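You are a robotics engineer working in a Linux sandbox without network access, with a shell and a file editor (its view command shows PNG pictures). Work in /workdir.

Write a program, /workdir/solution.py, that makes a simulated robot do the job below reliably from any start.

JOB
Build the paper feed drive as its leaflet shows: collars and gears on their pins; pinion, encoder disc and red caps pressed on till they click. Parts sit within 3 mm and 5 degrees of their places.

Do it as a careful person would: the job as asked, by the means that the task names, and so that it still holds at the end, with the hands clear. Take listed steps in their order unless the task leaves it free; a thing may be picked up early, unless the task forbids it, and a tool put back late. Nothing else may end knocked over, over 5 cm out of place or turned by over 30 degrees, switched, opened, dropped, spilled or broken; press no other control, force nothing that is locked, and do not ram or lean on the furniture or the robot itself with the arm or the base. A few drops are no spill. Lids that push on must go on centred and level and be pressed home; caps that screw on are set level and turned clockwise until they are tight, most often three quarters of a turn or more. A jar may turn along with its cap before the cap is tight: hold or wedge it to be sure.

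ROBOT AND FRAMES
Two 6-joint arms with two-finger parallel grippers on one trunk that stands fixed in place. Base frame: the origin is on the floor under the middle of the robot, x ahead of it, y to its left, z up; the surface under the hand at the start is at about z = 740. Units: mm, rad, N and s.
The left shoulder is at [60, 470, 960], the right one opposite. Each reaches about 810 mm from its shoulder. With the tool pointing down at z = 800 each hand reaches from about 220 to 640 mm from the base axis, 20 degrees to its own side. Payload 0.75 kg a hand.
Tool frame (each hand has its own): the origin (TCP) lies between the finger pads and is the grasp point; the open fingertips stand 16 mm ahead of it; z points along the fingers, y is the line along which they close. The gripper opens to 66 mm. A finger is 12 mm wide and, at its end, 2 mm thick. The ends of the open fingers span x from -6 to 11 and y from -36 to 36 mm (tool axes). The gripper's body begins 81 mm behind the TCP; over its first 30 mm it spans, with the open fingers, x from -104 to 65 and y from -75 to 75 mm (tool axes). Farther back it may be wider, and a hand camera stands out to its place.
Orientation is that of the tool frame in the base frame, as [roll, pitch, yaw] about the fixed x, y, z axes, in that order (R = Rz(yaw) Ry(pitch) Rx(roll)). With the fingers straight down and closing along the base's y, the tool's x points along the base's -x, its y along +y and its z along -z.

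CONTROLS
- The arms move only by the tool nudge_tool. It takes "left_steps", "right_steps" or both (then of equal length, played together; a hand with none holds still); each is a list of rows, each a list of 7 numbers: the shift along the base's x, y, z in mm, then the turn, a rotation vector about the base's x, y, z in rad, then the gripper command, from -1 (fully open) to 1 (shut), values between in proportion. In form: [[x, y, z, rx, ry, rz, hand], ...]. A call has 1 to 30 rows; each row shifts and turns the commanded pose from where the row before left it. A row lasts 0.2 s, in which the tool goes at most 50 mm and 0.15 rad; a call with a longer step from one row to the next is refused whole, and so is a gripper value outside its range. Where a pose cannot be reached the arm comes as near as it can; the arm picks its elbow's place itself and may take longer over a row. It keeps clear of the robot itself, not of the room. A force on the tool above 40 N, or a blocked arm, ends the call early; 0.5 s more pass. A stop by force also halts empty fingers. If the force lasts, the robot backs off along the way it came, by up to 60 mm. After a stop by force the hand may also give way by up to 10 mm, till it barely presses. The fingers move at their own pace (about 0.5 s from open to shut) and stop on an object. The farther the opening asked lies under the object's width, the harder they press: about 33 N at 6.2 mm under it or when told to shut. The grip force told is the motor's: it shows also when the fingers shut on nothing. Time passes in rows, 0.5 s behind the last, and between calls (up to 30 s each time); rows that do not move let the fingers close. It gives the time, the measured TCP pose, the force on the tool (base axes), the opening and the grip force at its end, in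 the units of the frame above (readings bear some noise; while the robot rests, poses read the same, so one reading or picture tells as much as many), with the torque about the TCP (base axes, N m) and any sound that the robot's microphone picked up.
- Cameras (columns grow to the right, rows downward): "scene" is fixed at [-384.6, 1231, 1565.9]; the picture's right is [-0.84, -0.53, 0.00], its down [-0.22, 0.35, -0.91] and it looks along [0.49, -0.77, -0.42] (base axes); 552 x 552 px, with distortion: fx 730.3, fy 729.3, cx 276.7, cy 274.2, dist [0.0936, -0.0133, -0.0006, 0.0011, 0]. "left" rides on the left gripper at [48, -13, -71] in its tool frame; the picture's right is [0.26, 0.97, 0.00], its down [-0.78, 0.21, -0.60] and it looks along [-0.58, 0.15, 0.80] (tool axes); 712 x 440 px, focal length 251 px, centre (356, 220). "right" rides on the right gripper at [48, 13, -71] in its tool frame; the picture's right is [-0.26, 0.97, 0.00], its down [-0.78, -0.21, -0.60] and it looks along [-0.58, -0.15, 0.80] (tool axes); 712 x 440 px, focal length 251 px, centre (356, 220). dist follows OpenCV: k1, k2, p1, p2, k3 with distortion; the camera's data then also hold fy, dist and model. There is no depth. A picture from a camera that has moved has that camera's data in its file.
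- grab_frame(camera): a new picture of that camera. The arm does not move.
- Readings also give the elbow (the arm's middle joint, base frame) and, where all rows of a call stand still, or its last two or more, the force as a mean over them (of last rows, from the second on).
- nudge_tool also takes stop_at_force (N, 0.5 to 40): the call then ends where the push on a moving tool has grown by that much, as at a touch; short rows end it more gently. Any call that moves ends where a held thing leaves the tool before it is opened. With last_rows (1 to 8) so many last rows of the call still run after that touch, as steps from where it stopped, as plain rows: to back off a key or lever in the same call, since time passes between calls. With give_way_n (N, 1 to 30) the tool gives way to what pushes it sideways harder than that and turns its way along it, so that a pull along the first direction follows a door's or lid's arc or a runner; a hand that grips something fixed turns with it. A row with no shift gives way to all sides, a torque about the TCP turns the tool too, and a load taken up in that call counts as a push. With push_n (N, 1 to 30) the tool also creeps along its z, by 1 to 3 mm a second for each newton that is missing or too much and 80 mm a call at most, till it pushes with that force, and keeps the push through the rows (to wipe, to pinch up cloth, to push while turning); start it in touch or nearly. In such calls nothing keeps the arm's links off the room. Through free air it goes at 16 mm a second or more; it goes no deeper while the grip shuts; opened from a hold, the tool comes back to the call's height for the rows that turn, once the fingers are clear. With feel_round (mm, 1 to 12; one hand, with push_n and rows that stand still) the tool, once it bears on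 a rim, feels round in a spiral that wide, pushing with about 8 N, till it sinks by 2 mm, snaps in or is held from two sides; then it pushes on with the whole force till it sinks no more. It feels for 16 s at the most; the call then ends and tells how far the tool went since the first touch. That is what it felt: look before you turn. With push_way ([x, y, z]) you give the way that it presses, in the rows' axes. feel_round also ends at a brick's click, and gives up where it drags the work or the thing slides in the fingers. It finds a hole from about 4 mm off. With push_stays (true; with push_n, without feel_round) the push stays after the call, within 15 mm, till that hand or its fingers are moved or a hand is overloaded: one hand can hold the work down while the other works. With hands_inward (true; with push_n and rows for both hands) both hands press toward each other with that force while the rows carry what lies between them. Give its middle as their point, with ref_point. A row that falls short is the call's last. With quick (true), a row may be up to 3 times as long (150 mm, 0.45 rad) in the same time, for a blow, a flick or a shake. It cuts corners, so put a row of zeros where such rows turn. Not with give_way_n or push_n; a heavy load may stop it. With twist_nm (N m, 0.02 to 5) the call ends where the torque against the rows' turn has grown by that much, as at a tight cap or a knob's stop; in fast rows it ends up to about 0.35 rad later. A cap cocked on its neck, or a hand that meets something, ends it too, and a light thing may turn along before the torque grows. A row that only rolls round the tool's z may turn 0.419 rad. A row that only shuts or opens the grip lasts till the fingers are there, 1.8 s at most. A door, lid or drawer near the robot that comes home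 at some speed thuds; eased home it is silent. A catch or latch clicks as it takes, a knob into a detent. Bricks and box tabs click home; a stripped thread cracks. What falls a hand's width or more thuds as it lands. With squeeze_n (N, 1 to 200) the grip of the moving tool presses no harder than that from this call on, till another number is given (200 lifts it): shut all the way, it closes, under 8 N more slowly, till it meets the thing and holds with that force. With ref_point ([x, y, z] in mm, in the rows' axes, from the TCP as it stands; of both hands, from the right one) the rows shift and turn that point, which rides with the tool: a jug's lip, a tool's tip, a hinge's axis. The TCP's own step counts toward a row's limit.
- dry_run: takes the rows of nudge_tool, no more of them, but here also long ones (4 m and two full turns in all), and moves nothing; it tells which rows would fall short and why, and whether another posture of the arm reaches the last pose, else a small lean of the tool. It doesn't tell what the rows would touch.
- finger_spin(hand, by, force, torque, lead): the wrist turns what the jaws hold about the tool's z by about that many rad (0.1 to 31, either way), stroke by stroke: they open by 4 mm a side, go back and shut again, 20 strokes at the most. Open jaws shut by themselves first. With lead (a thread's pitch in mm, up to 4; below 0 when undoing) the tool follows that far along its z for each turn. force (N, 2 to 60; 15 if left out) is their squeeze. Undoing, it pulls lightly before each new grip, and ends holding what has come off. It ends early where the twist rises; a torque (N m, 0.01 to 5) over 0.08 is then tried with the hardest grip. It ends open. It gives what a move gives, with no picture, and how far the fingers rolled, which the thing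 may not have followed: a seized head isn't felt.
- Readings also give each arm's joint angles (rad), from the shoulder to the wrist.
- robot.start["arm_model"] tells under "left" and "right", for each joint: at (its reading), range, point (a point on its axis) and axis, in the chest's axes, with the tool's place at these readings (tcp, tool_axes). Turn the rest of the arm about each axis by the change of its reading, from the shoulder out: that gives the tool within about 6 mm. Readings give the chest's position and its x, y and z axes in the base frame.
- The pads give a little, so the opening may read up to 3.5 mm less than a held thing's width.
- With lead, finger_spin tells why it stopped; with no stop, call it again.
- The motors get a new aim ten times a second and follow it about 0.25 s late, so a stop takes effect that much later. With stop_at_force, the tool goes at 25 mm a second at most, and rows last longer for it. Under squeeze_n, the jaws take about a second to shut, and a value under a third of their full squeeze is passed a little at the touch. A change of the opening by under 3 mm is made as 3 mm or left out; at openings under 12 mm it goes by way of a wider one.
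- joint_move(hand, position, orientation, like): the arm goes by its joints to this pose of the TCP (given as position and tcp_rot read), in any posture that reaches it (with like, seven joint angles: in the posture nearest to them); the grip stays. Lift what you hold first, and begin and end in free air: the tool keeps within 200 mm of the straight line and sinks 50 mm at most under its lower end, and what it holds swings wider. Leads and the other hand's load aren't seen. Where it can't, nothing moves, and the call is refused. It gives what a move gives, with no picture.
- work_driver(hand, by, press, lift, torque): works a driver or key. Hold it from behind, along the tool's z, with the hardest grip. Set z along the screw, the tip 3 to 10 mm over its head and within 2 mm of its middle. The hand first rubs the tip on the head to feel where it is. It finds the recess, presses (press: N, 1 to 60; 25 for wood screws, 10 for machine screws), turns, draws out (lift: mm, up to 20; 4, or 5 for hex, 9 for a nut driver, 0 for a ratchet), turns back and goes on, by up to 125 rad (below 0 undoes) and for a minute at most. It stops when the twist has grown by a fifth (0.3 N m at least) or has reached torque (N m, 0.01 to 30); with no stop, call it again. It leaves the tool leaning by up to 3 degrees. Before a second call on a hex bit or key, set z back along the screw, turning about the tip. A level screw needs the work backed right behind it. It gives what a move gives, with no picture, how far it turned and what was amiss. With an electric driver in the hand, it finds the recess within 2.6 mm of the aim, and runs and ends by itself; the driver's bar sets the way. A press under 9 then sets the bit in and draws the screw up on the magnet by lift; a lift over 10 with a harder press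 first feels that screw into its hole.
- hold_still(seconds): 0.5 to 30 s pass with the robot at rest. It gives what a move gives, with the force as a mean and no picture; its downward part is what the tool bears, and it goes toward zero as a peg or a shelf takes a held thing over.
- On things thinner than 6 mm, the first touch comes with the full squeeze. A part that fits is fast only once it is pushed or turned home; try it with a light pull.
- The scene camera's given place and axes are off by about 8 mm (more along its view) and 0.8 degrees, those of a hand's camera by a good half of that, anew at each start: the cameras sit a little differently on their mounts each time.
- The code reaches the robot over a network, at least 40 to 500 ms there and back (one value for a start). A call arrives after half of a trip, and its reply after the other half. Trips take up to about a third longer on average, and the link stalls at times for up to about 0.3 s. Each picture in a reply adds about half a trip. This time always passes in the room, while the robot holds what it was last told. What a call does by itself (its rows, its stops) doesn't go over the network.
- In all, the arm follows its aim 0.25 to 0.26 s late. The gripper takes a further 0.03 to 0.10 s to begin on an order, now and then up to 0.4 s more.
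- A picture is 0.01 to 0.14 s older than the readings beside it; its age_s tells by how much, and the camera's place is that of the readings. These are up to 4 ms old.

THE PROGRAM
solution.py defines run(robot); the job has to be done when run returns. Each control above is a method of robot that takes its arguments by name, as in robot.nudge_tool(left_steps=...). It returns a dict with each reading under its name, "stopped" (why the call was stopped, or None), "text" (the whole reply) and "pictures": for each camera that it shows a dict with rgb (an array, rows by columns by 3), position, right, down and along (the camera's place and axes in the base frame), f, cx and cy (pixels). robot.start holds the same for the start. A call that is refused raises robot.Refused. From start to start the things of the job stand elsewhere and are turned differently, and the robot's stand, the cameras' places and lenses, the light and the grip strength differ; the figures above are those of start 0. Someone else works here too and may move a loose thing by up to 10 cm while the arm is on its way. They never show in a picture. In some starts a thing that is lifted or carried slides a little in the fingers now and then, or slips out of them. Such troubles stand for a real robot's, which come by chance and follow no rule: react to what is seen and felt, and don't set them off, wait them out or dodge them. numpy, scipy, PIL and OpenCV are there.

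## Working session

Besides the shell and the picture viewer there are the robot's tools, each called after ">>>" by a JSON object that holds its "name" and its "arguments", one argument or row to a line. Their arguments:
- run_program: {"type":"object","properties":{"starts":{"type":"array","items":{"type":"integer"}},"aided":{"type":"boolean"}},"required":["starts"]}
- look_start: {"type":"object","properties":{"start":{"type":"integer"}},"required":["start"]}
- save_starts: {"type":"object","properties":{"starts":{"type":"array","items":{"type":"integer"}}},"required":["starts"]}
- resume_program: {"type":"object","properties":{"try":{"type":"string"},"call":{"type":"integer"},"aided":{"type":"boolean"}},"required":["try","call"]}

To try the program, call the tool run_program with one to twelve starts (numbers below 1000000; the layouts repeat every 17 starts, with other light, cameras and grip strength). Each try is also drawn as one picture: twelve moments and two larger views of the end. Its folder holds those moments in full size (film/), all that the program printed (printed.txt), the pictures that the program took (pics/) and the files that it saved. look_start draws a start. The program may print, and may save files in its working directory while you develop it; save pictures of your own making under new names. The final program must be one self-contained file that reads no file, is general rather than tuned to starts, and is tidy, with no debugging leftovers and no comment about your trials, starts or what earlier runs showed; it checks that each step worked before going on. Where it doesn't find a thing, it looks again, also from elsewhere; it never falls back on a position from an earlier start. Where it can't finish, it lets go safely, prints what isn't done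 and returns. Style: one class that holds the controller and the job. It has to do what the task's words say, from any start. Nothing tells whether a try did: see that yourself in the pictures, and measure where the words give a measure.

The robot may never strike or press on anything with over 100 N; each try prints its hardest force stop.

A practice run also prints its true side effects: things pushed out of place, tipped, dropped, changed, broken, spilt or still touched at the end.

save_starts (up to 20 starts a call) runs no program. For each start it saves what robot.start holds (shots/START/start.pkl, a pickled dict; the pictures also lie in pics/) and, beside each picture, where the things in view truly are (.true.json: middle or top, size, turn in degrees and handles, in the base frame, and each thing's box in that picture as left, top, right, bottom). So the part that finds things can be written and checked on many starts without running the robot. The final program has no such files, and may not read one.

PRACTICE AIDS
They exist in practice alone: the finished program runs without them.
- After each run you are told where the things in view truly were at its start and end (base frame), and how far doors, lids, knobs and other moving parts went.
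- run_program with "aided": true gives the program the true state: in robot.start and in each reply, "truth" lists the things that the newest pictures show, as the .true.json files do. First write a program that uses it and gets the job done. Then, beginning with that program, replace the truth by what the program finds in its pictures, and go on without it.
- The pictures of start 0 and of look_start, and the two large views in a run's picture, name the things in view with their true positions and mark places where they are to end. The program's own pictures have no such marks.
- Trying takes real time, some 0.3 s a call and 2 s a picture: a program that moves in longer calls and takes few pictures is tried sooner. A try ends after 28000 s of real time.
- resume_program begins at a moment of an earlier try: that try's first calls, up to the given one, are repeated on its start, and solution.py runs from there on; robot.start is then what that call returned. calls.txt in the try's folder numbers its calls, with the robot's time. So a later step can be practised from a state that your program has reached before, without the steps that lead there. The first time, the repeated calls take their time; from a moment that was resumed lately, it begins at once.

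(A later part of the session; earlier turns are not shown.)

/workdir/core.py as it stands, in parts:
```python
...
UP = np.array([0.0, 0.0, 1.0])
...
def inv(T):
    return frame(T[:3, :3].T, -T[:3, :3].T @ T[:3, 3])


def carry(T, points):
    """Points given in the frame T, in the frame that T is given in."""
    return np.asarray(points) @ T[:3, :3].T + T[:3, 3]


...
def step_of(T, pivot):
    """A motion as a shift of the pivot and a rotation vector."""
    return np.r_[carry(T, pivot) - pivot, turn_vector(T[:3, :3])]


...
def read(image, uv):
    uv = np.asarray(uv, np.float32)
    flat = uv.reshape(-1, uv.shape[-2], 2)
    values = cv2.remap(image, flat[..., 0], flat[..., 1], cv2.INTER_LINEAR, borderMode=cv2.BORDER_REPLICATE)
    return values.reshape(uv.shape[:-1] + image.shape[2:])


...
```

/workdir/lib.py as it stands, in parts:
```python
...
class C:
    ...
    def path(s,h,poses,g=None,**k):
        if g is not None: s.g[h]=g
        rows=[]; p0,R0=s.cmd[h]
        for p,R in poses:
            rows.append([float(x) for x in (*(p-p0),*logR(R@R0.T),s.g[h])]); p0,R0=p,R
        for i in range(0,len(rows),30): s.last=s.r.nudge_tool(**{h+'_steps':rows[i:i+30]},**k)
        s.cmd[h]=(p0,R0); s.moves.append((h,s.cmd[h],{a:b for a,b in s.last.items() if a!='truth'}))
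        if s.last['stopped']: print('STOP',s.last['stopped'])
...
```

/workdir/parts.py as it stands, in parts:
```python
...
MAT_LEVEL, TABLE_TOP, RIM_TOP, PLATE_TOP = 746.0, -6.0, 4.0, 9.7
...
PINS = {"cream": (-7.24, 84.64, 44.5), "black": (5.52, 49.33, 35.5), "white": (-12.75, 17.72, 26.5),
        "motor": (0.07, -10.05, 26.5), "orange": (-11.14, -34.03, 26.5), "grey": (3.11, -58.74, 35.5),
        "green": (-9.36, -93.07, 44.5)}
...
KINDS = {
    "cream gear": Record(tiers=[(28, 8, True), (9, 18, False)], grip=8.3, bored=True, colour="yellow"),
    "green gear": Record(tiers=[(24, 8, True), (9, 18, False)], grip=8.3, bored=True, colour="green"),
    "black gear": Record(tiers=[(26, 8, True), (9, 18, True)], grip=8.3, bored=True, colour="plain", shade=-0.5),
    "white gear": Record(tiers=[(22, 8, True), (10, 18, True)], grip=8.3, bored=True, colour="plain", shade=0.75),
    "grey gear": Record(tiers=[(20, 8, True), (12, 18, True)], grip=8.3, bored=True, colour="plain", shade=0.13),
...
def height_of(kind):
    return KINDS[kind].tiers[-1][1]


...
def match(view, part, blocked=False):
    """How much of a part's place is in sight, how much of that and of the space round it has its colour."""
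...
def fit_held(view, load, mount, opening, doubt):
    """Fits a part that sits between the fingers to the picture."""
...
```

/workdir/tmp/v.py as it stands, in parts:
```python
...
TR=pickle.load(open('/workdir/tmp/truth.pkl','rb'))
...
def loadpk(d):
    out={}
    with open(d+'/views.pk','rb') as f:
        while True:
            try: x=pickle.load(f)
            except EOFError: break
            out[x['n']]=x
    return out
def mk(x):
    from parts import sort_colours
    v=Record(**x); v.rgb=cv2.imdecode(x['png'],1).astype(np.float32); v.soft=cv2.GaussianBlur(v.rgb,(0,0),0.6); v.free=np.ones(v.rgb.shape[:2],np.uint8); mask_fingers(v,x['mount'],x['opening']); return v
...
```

View /workdir/tmp/a.png

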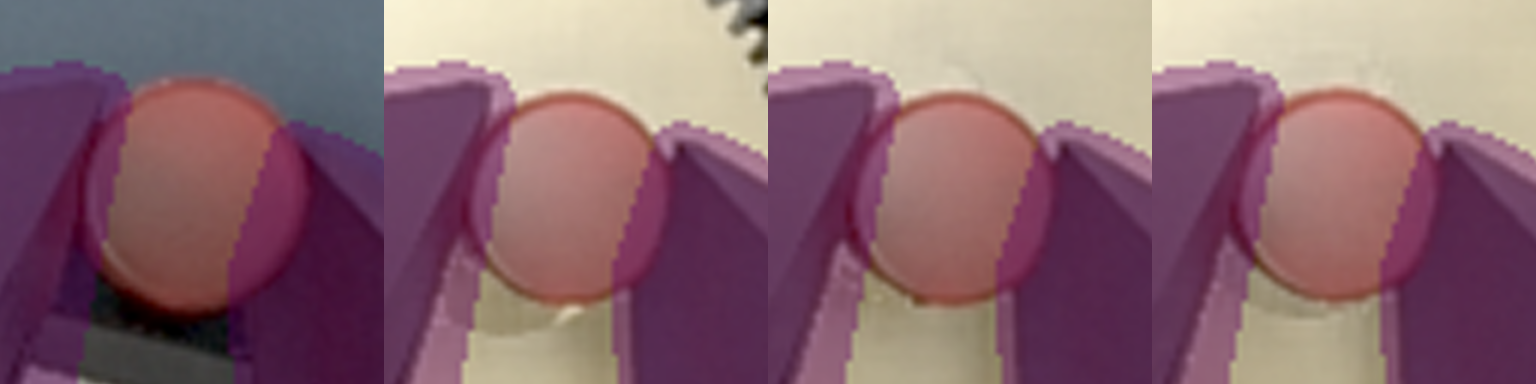

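```bash
cd /workdir; cat > tmp/t14.py <<'E'
import sys; sys.path.insert(0,'/workdir/tmp')
from v import *
import re
from multiprocessing import Pool
WIDE=(1.5,1,8,.01,.01)
def zfit(x,kind,pose):
    v=mk(x); L=Record(kind=kind,pose=pose)
    f=fit_held(v,L,x['mount'],x['opening'],WIDE)
    L2=Record(kind=kind,pose=x['mount']@f.pose); f=fit_held(v,L2,x['mount'],x['opening'],WIDE)
    return np.r_[step_of(inv(pose)@x['mount']@f.pose,UP*(KINDS[kind].grip+4))[:3],f.support]
def one(d):
    R=[]; D=loadpk(d); ns=sorted(D); T=open(d+'/out.txt').read()
    for a,b in zip(ns,ns[1:]):
        if D[a]['load'] is None and D[b]['load'] is not None and D[a]['hand']==D[b]['hand']:
            kind,pose=D[b]['load']
            if abs(pose[2,2])<.5: continue
            k=0
            while b+k in D and D[b+k]['load'] is not None: k+=1
            pin=bool(re.search(r'thread \w+\n(      .*\n)*   look#%d '%b,T))
            R.append((d,b,kind,pin,k,zfit(D[a],kind,pose),zfit(D[b],kind,pose)))
    return R
if __name__=='__main__':
    cv2.setNumThreads(1)
    ds=sorted(sum([glob.glob(f'runs/{p}_*') for p in sys.argv[1:]],[]))
    with Pool(2) as p: R=sum(p.map(one,ds),[])
    pickle.dump(R,open('tmp/t14.pkl','wb')); q=[0,2,50,98,100]
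    for k in KINDS:
        r=[x for x in R if x[2]==k and x[3]]; a=np.array([x[5][2] for x in r]); b=np.array([x[6][2] for x in r])
        print(k.ljust(14),len(r),'grip',np.percentile(a,q).round(1),'pin',np.percentile(b,q).round(1),'diff',np.percentile(b-a,q).round(1))
    for x in R:
        if abs(x[6][2]-x[5][2])>2.2: print(x[0][5:],x[1:5],x[5],x[6])
E
time OMP_NUM_THREADS=1 python3 tmp/t14.py 027 028 030 033 | cut -c1-170 | head -50
```

```text
cream gear     44 grip [-2.4 -2.2 -0.3  0.5  0.6] pin [-2.5 -2.2 -0.3  0.6  0.8] diff [-1.5 -1.2  0.1  1.2  1.5]
green gear     44 grip [-2.4 -2.4 -1.   0.9  1. ] pin [-6.8 -3.   0.3  2.   2.1] diff [-5.7 -2.5  1.1  2.8  2.8]
black gear     44 grip [-3.7 -3.5 -1.3  0.1  0.3] pin [-4.4 -4.1 -2.4 -0.7  0.9] diff [-2.7 -2.5 -1.   2.2  3.6]
white gear     48 grip [-2.2 -2.1 -0.7  1.1  4. ] pin [-4.1 -3.7 -1.1  1.8  1.9] diff [-4.9 -3.3 -0.5  2.1  2.2]
grey gear      45 grip [-3.3 -3.1 -1.3  0.4  0.5] pin [-5.  -3.1 -1.   1.   1.3] diff [-2.8 -2.   0.3  2.4  2.7]
orange gear    48 grip [-2.1 -1.7 -0.2  1.5  2.4] pin [-4.4 -4.2 -0.6  1.8  1.8] diff [-3.9 -3.7 -0.7  2.3  2.4]
motor pinion   48 grip [-6.1 -5.3 -0.8  2.8  3. ] pin [-2.3 -1.9  1.   4.2  5.2] diff [-1.5 -0.4  1.5  5.2  5.9]
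tall collar    92 grip [-1.6 -1.2  0.4  2.3  2.8] pin [-3.6 -1.7  0.2  1.8  1.9] diff [-4.9 -1.8 -0.2  1.2  1.6]
short collar   94 grip [-1.6 -1.   0.7  2.4  5. ] pin [-3.3 -1.7  0.4  2.2  4.3] diff [-3.3 -2.6 -0.3  0.7  1.1]
retaining cap  264 grip [-4.3 -3.7  0.4  3.5  4.3] pin [-3.9 -3.5  0.8  3.   3.5] diff [-5.1 -3.1  0.1  4.3  5.1]
encoder disc   44 grip [-2.1 -1.8 -0.3  0.6  0.6] pin [-3.6 -3.6 -1.6  0.4  0.6] diff [-2.3 -2.1 -1.2  0.2  1.2]
027_start115 (77, 'retaining cap', True, 1) [ 0.19 -0.49 -3.32  0.89] [-0.16 -0.02 -0.88  0.87]
027_start115 (97, 'retaining cap', True, 1) [-0.1  -0.32 -2.37  0.97] [-0.28  0.44  1.55  0.91]
027_start118 (91, 'retaining cap', True, 1) [ 0.05 -0.1   0.08  0.87] [-0.11  0.77  2.3   0.93]
027_start118 (96, 'retaining cap', True, 2) [ 0.09 -0.45 -1.2   0.97] [-0.34  0.2   1.67  0.89]
027_start120 (16, 'motor pinion', True, 1) [ 0.02 -0.23 -1.62  0.9 ] [-0.1   0.16  1.17  0.81]
027_start120 (39, 'short collar', True, 1) [ 0.   -0.01 -0.01  0.9 ] [ 0.4  -0.05 -3.3   0.97]
027_start120 (102, 'retaining cap', True, 1) [ 0.2   0.41 -0.8   0.9 ] [-0.83 -0.64  3.17  0.91]
027_start121 (102, 'retaining cap', True, 1) [0.07 0.88 3.96 0.97] [ 0.37  0.05 -1.05  0.78]
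027_start122 (19, 'motor pinion', True, 1) [0.01 0.05 0.39 0.86] [-0.04  0.94  4.15  0.85]
027_start122 (113, 'retaining cap', True, 1) [-0.18 -0.21  0.88  0.92] [ 0.3   0.33 -1.7   0.93]
027_start124 (16, 'motor pinion', True, 1) [ 0.04 -0.13 -0.92  0.86] [-0.14  0.26  2.    0.76]
027_start124 (23, 'orange gear', True, 1) [-0.08 -0.11  0.96  0.69] [ 0.21  0.29 -1.32  0.67]
027_start124 (84, 'retaining cap', True, 3) [-0.09  0.16  1.22  0.98] [ 0.31  0.07 -3.88  0.93]
027_start124 (91, 'retaining cap', True, 1) [ 0.04 -0.24 -1.5   0.87] [-0.47  0.68  2.94  0.94]
027_start127 (93, 'retaining cap', True, 1) [-0.02  0.01  0.17  0.97] [ 0.25 -0.6  -2.22  0.92]
027_start127 (98, 'retaining cap', True, 1) [-0.02  0.11 -0.61  0.98] [-0.21 -0.54  2.25  0.95]
027_start130 (21, 'motor pinion', True, 1) [ 0.26  0.25 -2.16  0.85] [-0.13 -0.25  0.84  0.6 ]
027_start132 (26, 'orange gear', True, 1) [ 0.05 -0.34  2.36  0.67] [ 0.45  0.   -0.57  0.65]
027_start140 (32, 'orange gear', True, 1) [ 0.05  0.08 -0.45  0.83] [-0.11 -0.33  1.81  0.82]
027_start140 (117, 'retaining cap', True, 1) [ 0.11  0.04 -0.6   0.91] [ 0.67  0.58 -3.04  0.78]
027_start140 (130, 'retaining cap', True, 1) [-0.25 -0.93  4.16  0.9 ] [-0.18 -0.88  1.06  0.95]
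027_start150 (52, 'white gear', True, 2) [-0.06 -0.17 -0.74  0.79] [-0.08 -0.51 -3.11  0.56]
028_start1003 (22, 'orange gear', True, 1) [-0.02  0.01 -0.46  0.74] [ 0.05  0.85 -4.4   0.72]
028_start1004 (39, 'short collar', True, 2) [-0.04  0.13  1.8   0.92] [-0.07 -0.09 -1.5   0.75]
028_start1004 (82, 'retaining cap', True, 1) [-0.41 -0.29 -3.56  0.82] [ 0.28  0.36 -0.71  0.77]
028_start1008 (22, 'orange gear', True, 2) [ 0.06  0.08 -1.68  0.87] [-0.03  0.18 -4.24  0.77]
028_start1008 (69, 'green gear', True, 1) [-0.1   0.06 -1.05  0.79] [-0.16  0.16 -6.78  0.74]
028_start1008 (79, 'retaining cap', True, 1) [-0.02 -0.22 -2.14  0.94] [-0.4   0.15  2.28  0.82]
028_start1008 (84, 'retaining cap', True, 1) [ 0.16 -0.31 -1.53  0.8 ] [-0.17 -0.03  2.75  0.67]
028_start1008 (109, 'retaining cap', True, 1) [ 0.18 -0.67 -3.93  0.83] [-0.15  0.27  1.13  0.93]
028_start1009 (25, 'orange gear', True, 1) [-0.   -0.03 -0.03  0.75] [ 0.2  -0.29 -2.35  0.65]
028_start1009 (60, 'black gear', True, 1) [ 0.15  0.04 -0.95  0.63] [ 0.28  0.4  -3.22  0.72]
028_start1010 (61, 'black gear', True, 1) [ 0.05  0.01 -0.32  0.57] [-0.12 -0.57 -3.05  0.71]
028_start1010 (76, 'retaining cap', True, 1) [-0.34 -0.14 -2.03  0.87] [0.34 0.72 1.45 0.9 ]
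028_start1010 (86, 'retaining cap', True, 1) [-0.06  0.72  2.4   0.87] [ 0.11  0.34 -0.37  0.81]
028_start1010 (98, 'retaining cap', True, 1) [ 0.07  0.19 -1.3   0.97] [-0.36 -0.61  2.49  0.99]
028_start1012 (17, 'motor pinion', True, 2) [0.01 0.15 0.99 0.9 ] [-0.02  0.58  3.43  0.82]
028_start1012 (30, 'orange gear', True, 1) [-0.08  0.23  1.45  0.74] [ 0.34 -0.49 -2.26  0.65]
028_start1013 (56, 'tall collar', True, 1) [0.39 0.39 2.47 0.97] [0.34 0.23 0.19 0.95]
real	0m35.365s
user	0m59.458s
sys	0m3.939s
```

```bash
cd /workdir; cat > tmp/t15.py <<'E'
import sys; sys.path.insert(0,'/workdir/tmp')
from v import *
import re
from collections import defaultdict
S=defaultdict(list); odd=[]
for d in sorted(sum([glob.glob(f'runs/{p}_*') for p in sys.argv[1:]],[])):
    cur=None
    for l in open(d+'/out.txt'):
        m=re.match(r'PLAN t=\d+ (\w+ \w+)',l)
        if m: kind=m[1]
        m=re.match(r'  thread (\w+)',l)
        if m: cur=[]; top=PLATE_TOP+PINS[m[1]][2]+1.5; S[kind].append((d,cur))
        if cur is None: continue
        if 'look#' in l: cur.append([])
        m=re.match(r'\s+(moved|pushed).*load \[(.*?)\]',l)
        if m and cur: cur[-1].append((m[1][0],top-float(m[2].split()[2])))
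        if 'threaded' in l or 'TROUBLE' in l: cur=None
for k in KINDS:
    T=S[k]; stall=[a[0][1] for d,c in T for a in c[:-1] if a]; ok=[c[-1][0][1] for d,c in T if c and c[-1]]
    print(k.ljust(14),len(T),'tries',np.bincount([len(c) for d,c in T])[1:],'stall',np.percentile(stall,[0,10,50,90,100]).round(1) if stall else '','in',np.percentile(ok,[0,5,50,100]).round(1))
    for d,c in T:
        if len(c)>=4 or any(a and a[0][1]<-1.2 for a in c): odd.append(f"{d[5:]} {k}: "+' | '.join(' '.join(f'{t}{z:.1f}' for t,z in a[:2]) for a in c))
print('\n'.join(odd[:40]))
E
python3 tmp/t15.py 024 025 026 027 028 030 033 | cut -c1-190
```

```text
cream gear     55 tries [48  2  1  3  0  1] stall [1.2 1.3 1.8 2.3 2.5] in [2.4 4.  5.3 7. ]
green gear     55 tries [46  6  3] stall [1.  1.5 2.4 2.9 3. ] in [2.3 3.6 5.  8.2]
black gear     55 tries [48  6  0  1] stall [0.5 0.7 1.7 2.5 3.1] in [1.8 3.4 5.3 7.5]
white gear     59 tries [52  7] stall [-1.3 -0.2  0.6  1.7  2.1] in [1.9 2.5 4.9 7.6]
grey gear      56 tries [49  6  0  1] stall [0.1 0.6 2.2 3.5 3.6] in [2.7 3.2 5.  7.4]
orange gear    59 tries [52  6  1] stall [-0.5  0.7  1.4  2.6  2.8] in [1.5 2.  5.3 8. ]
motor pinion   63 tries [44 14  1  4] stall [-1.8 -0.6  1.8  2.9  3.8] in [2.2 2.5 4.8 7.7]
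tall collar    114 tries [105   7   2] stall [-1.7 -0.1  1.3  3.1  3.1] in [2.  3.7 5.4 8. ]
short collar   116 tries [101  14   1] stall [-0.4  0.2  1.2  2.8  3.6] in [1.5 3.  4.9 8.1]
retaining cap  329 tries [287  24  13   2   0   3] stall [-1.6  0.7  2.3  3.6  3.9] in [1.8 2.9 5.  7.6]
encoder disc   59 tries [48  8  1  2] stall [-3.3 -0.4  1.7  2.5  3.5] in [1.8 2.8 4.8 6.7]
024_start108 cream gear: m2.3 p3.2 | m2.3 p2.5 | m2.2 p2.6 | m6.1 m13.5
024_start111 cream gear: m1.4 m-6.0 | m2.5 p2.5 | m1.5 p1.7 | m5.6 m13.7
030_start2006 cream gear: m1.4 m-6.1 | m1.7 p2.3 | m1.4 m-6.0 | m5.6 m13.8
033_start3011 cream gear: m1.3 m-5.8 | m1.5 m-5.3 | m1.4 m-6.3 | m2.3 p2.6 | m1.9 p2.0 | m6.0 m14.9
027_start140 black gear: m2.4 p2.6 | m3.1 p3.8 | m1.5 p1.8 | m4.5 p5.1
030_start2010 white gear: m-1.3 m-4.4 | m4.2 p6.4
027_start130 grey gear: m3.6 p4.0 | m3.5 p3.9 | m2.2 p2.6 | m4.9 m12.7
024_start113 motor pinion: m2.1 p2.3 | m-1.1 m-3.0 | m-1.8 m-12.6 | m3.4 p7.1
024_start119 motor pinion: m1.8 p2.5 | m2.4 p3.5 | m2.2 p2.4 | m5.3 m10.7
027_start127 motor pinion: m1.8 p3.2 | m2.8 p3.5 | m1.2 m-5.5 | m6.7 m15.9
033_start3011 motor pinion: m-1.2 m-5.2 | m6.5 m13.5
033_start3014 motor pinion: m1.8 p2.1 | m1.8 p4.0 | m2.3 p2.8 | m5.2 m13.0
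030_start2011 tall collar: m-1.7 m-6.0 | m5.7 m13.2
024_start113 retaining cap: m1.0 m-1.0 | m3.3 p3.6 | m3.9 p3.7 | m3.6 p3.9 | m3.5 p3.8 | m4.4 p8.2
027_start140 retaining cap: m1.9 p2.1 | m2.0 p2.2 | m0.3 m-9.6 | m2.1 p2.6 | m1.4 m-8.1 | m3.4 p6.0
027_start140 retaining cap: m2.2 p3.1 | m-1.6 m-5.3 | m1.9 p2.4 | m2.9 p5.2
028_start1016 retaining cap: m1.1 m-8.3 | m1.0 m-8.0 | m1.2 m-6.0 | m2.0 p2.2 | m1.5 p1.9 | m5.9 m8.0
033_start3010 retaining cap: m1.8 p2.5 | m1.8 p2.4 | m2.2 p2.4 | m3.3 p4.7
024_start113 encoder disc: m0.4 m-4.0 | m-3.3 m-6.9 | m1.1 m-12.5 | m3.3 p5.9
028_start1004 encoder disc: m-1.3 m-8.2 | m0.7 m-5.8 | m2.1 p2.1 | m4.7 m8.7
```

```bash
cd /workdir && cat > tmp/t16.py <<'E'
import sys; sys.path.insert(0,'/workdir/tmp')
from v import *
R=[]
for d in sorted(sum([glob.glob(f'runs/{p}_*') for p in sys.argv[1:]],[])):
    try: D=loadpk(d)
    except Exception: continue
    ns=sorted(D); o=TR[int(d.split('start')[1])%17][0]*[1,1,0]+[0,0,746]
    for a,b in zip(ns,ns[1:]):
        x=D[b]
        if D[a]['load'] is None and x['load'] is not None and x['truth']:
            kind,pose=x['load']; mid=carry(inv(x['pose'])@inv(x['mount'])@pose,UP*height_of(kind)/2)
            c=[(np.array(t['centre'])-o-mid,t['tilt']) for t in x['truth'] if t['name']==kind]
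            if c:
                e,tilt=min(c,key=lambda e:np.linalg.norm(e[0]))
                if np.linalg.norm(e)<15: R.append((d,b,kind,e,tilt))
E_=np.array([r[3] for r in R]); print(len(R),len({r[0] for r in R}),np.percentile(E_,[0,1,10,50,90,99,100],axis=0).round(1).T)
for r in R:
    if abs(r[3][2])>2.3 or np.hypot(*r[3][:2])>3: print(r[0][5:],*r[1:])
E
python3 tmp/t16.py 023 024 025 026 027 | head -40
```

```text
530 37 [[-2.1 -1.6 -1.  -0.4  0.3  0.9  6.8]
 [-3.6 -1.5 -0.6  0.2  0.9  1.6  2. ]
 [-4.2 -2.9 -0.7  0.6  2.   3.1  4.2]]
023_start101 104 retaining cap [-0.99 -0.49 -3.4 ] 4
023_start102 62 grey gear [0.01 0.17 2.74] 1
023_start102 112 retaining cap [-0.62  0.57  3.01] 2
023_start103 60 grey gear [-0.41  1.08  3.08] 1
023_start103 100 retaining cap [-0.61  1.74  3.41] 1
023_start104 86 retaining cap [-0.2   0.69  2.59] 2
023_start104 101 retaining cap [-1.01  0.43  2.39] 4
023_start105 146 retaining cap [-0.33  0.78 -3.28] 2
023_start106 105 retaining cap [-1.   -1.3   2.58] 4
024_start109 84 retaining cap [-0.46  0.33  2.57] 1
024_start109 89 retaining cap [-0.27  0.5   3.36] 2
024_start110 31 short collar [-0.74  1.11  2.31] 1
024_start110 81 retaining cap [-2.03 -0.64 -3.05] 1
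024_start112 65 green gear [-0.92 -0.34  2.58] 1
024_start112 85 retaining cap [-1.22  0.66  2.59] 1
024_start113 72 grey gear [ 0.61 -1.91  2.4 ] 1
024_start113 117 retaining cap [-0.68  0.16  2.36] 4
024_start114 44 short collar [-0.17  0.28  2.39] 1
024_start114 89 retaining cap [0.48 1.19 3.49] 2
024_start115 92 retaining cap [-0.56  0.12  3.3 ] 2
024_start117 83 retaining cap [-0.77  0.    2.65] 3
024_start117 98 retaining cap [-0.38  0.35  2.9 ] 2
024_start119 103 retaining cap [-1.49  0.05  2.94] 3
024_start123 47 tall collar [ 0.11 -1.04 -2.4 ] 0
025_start116 30 motor pinion [ 1.28 -0.79 -2.66] 21
027_start115 102 retaining cap [ 6.79 -3.56  1.56] 2
027_start118 91 retaining cap [-0.51  0.53  2.64] 3
027_start118 107 retaining cap [-0.12  0.83  2.85] 2
027_start120 39 short collar [ 0.95 -0.38 -4.17] 1
027_start120 102 retaining cap [-0.89 -0.54  3.  ] 3
027_start121 91 retaining cap [-1.16  0.1   2.61] 3
027_start124 34 short collar [-0.77  0.29 -3.87] 0
027_start124 84 retaining cap [-0.28 -0.44 -3.67] 6
027_start127 37 short collar [0.16 0.74 2.35] 0
027_start130 43 short collar [ 0.66 -1.41  4.21] 2
027_start130 53 tall collar [ 1.53 -1.83  2.35] 0
027_start140 72 grey gear [-0.74 -1.56  3.04] 1
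```

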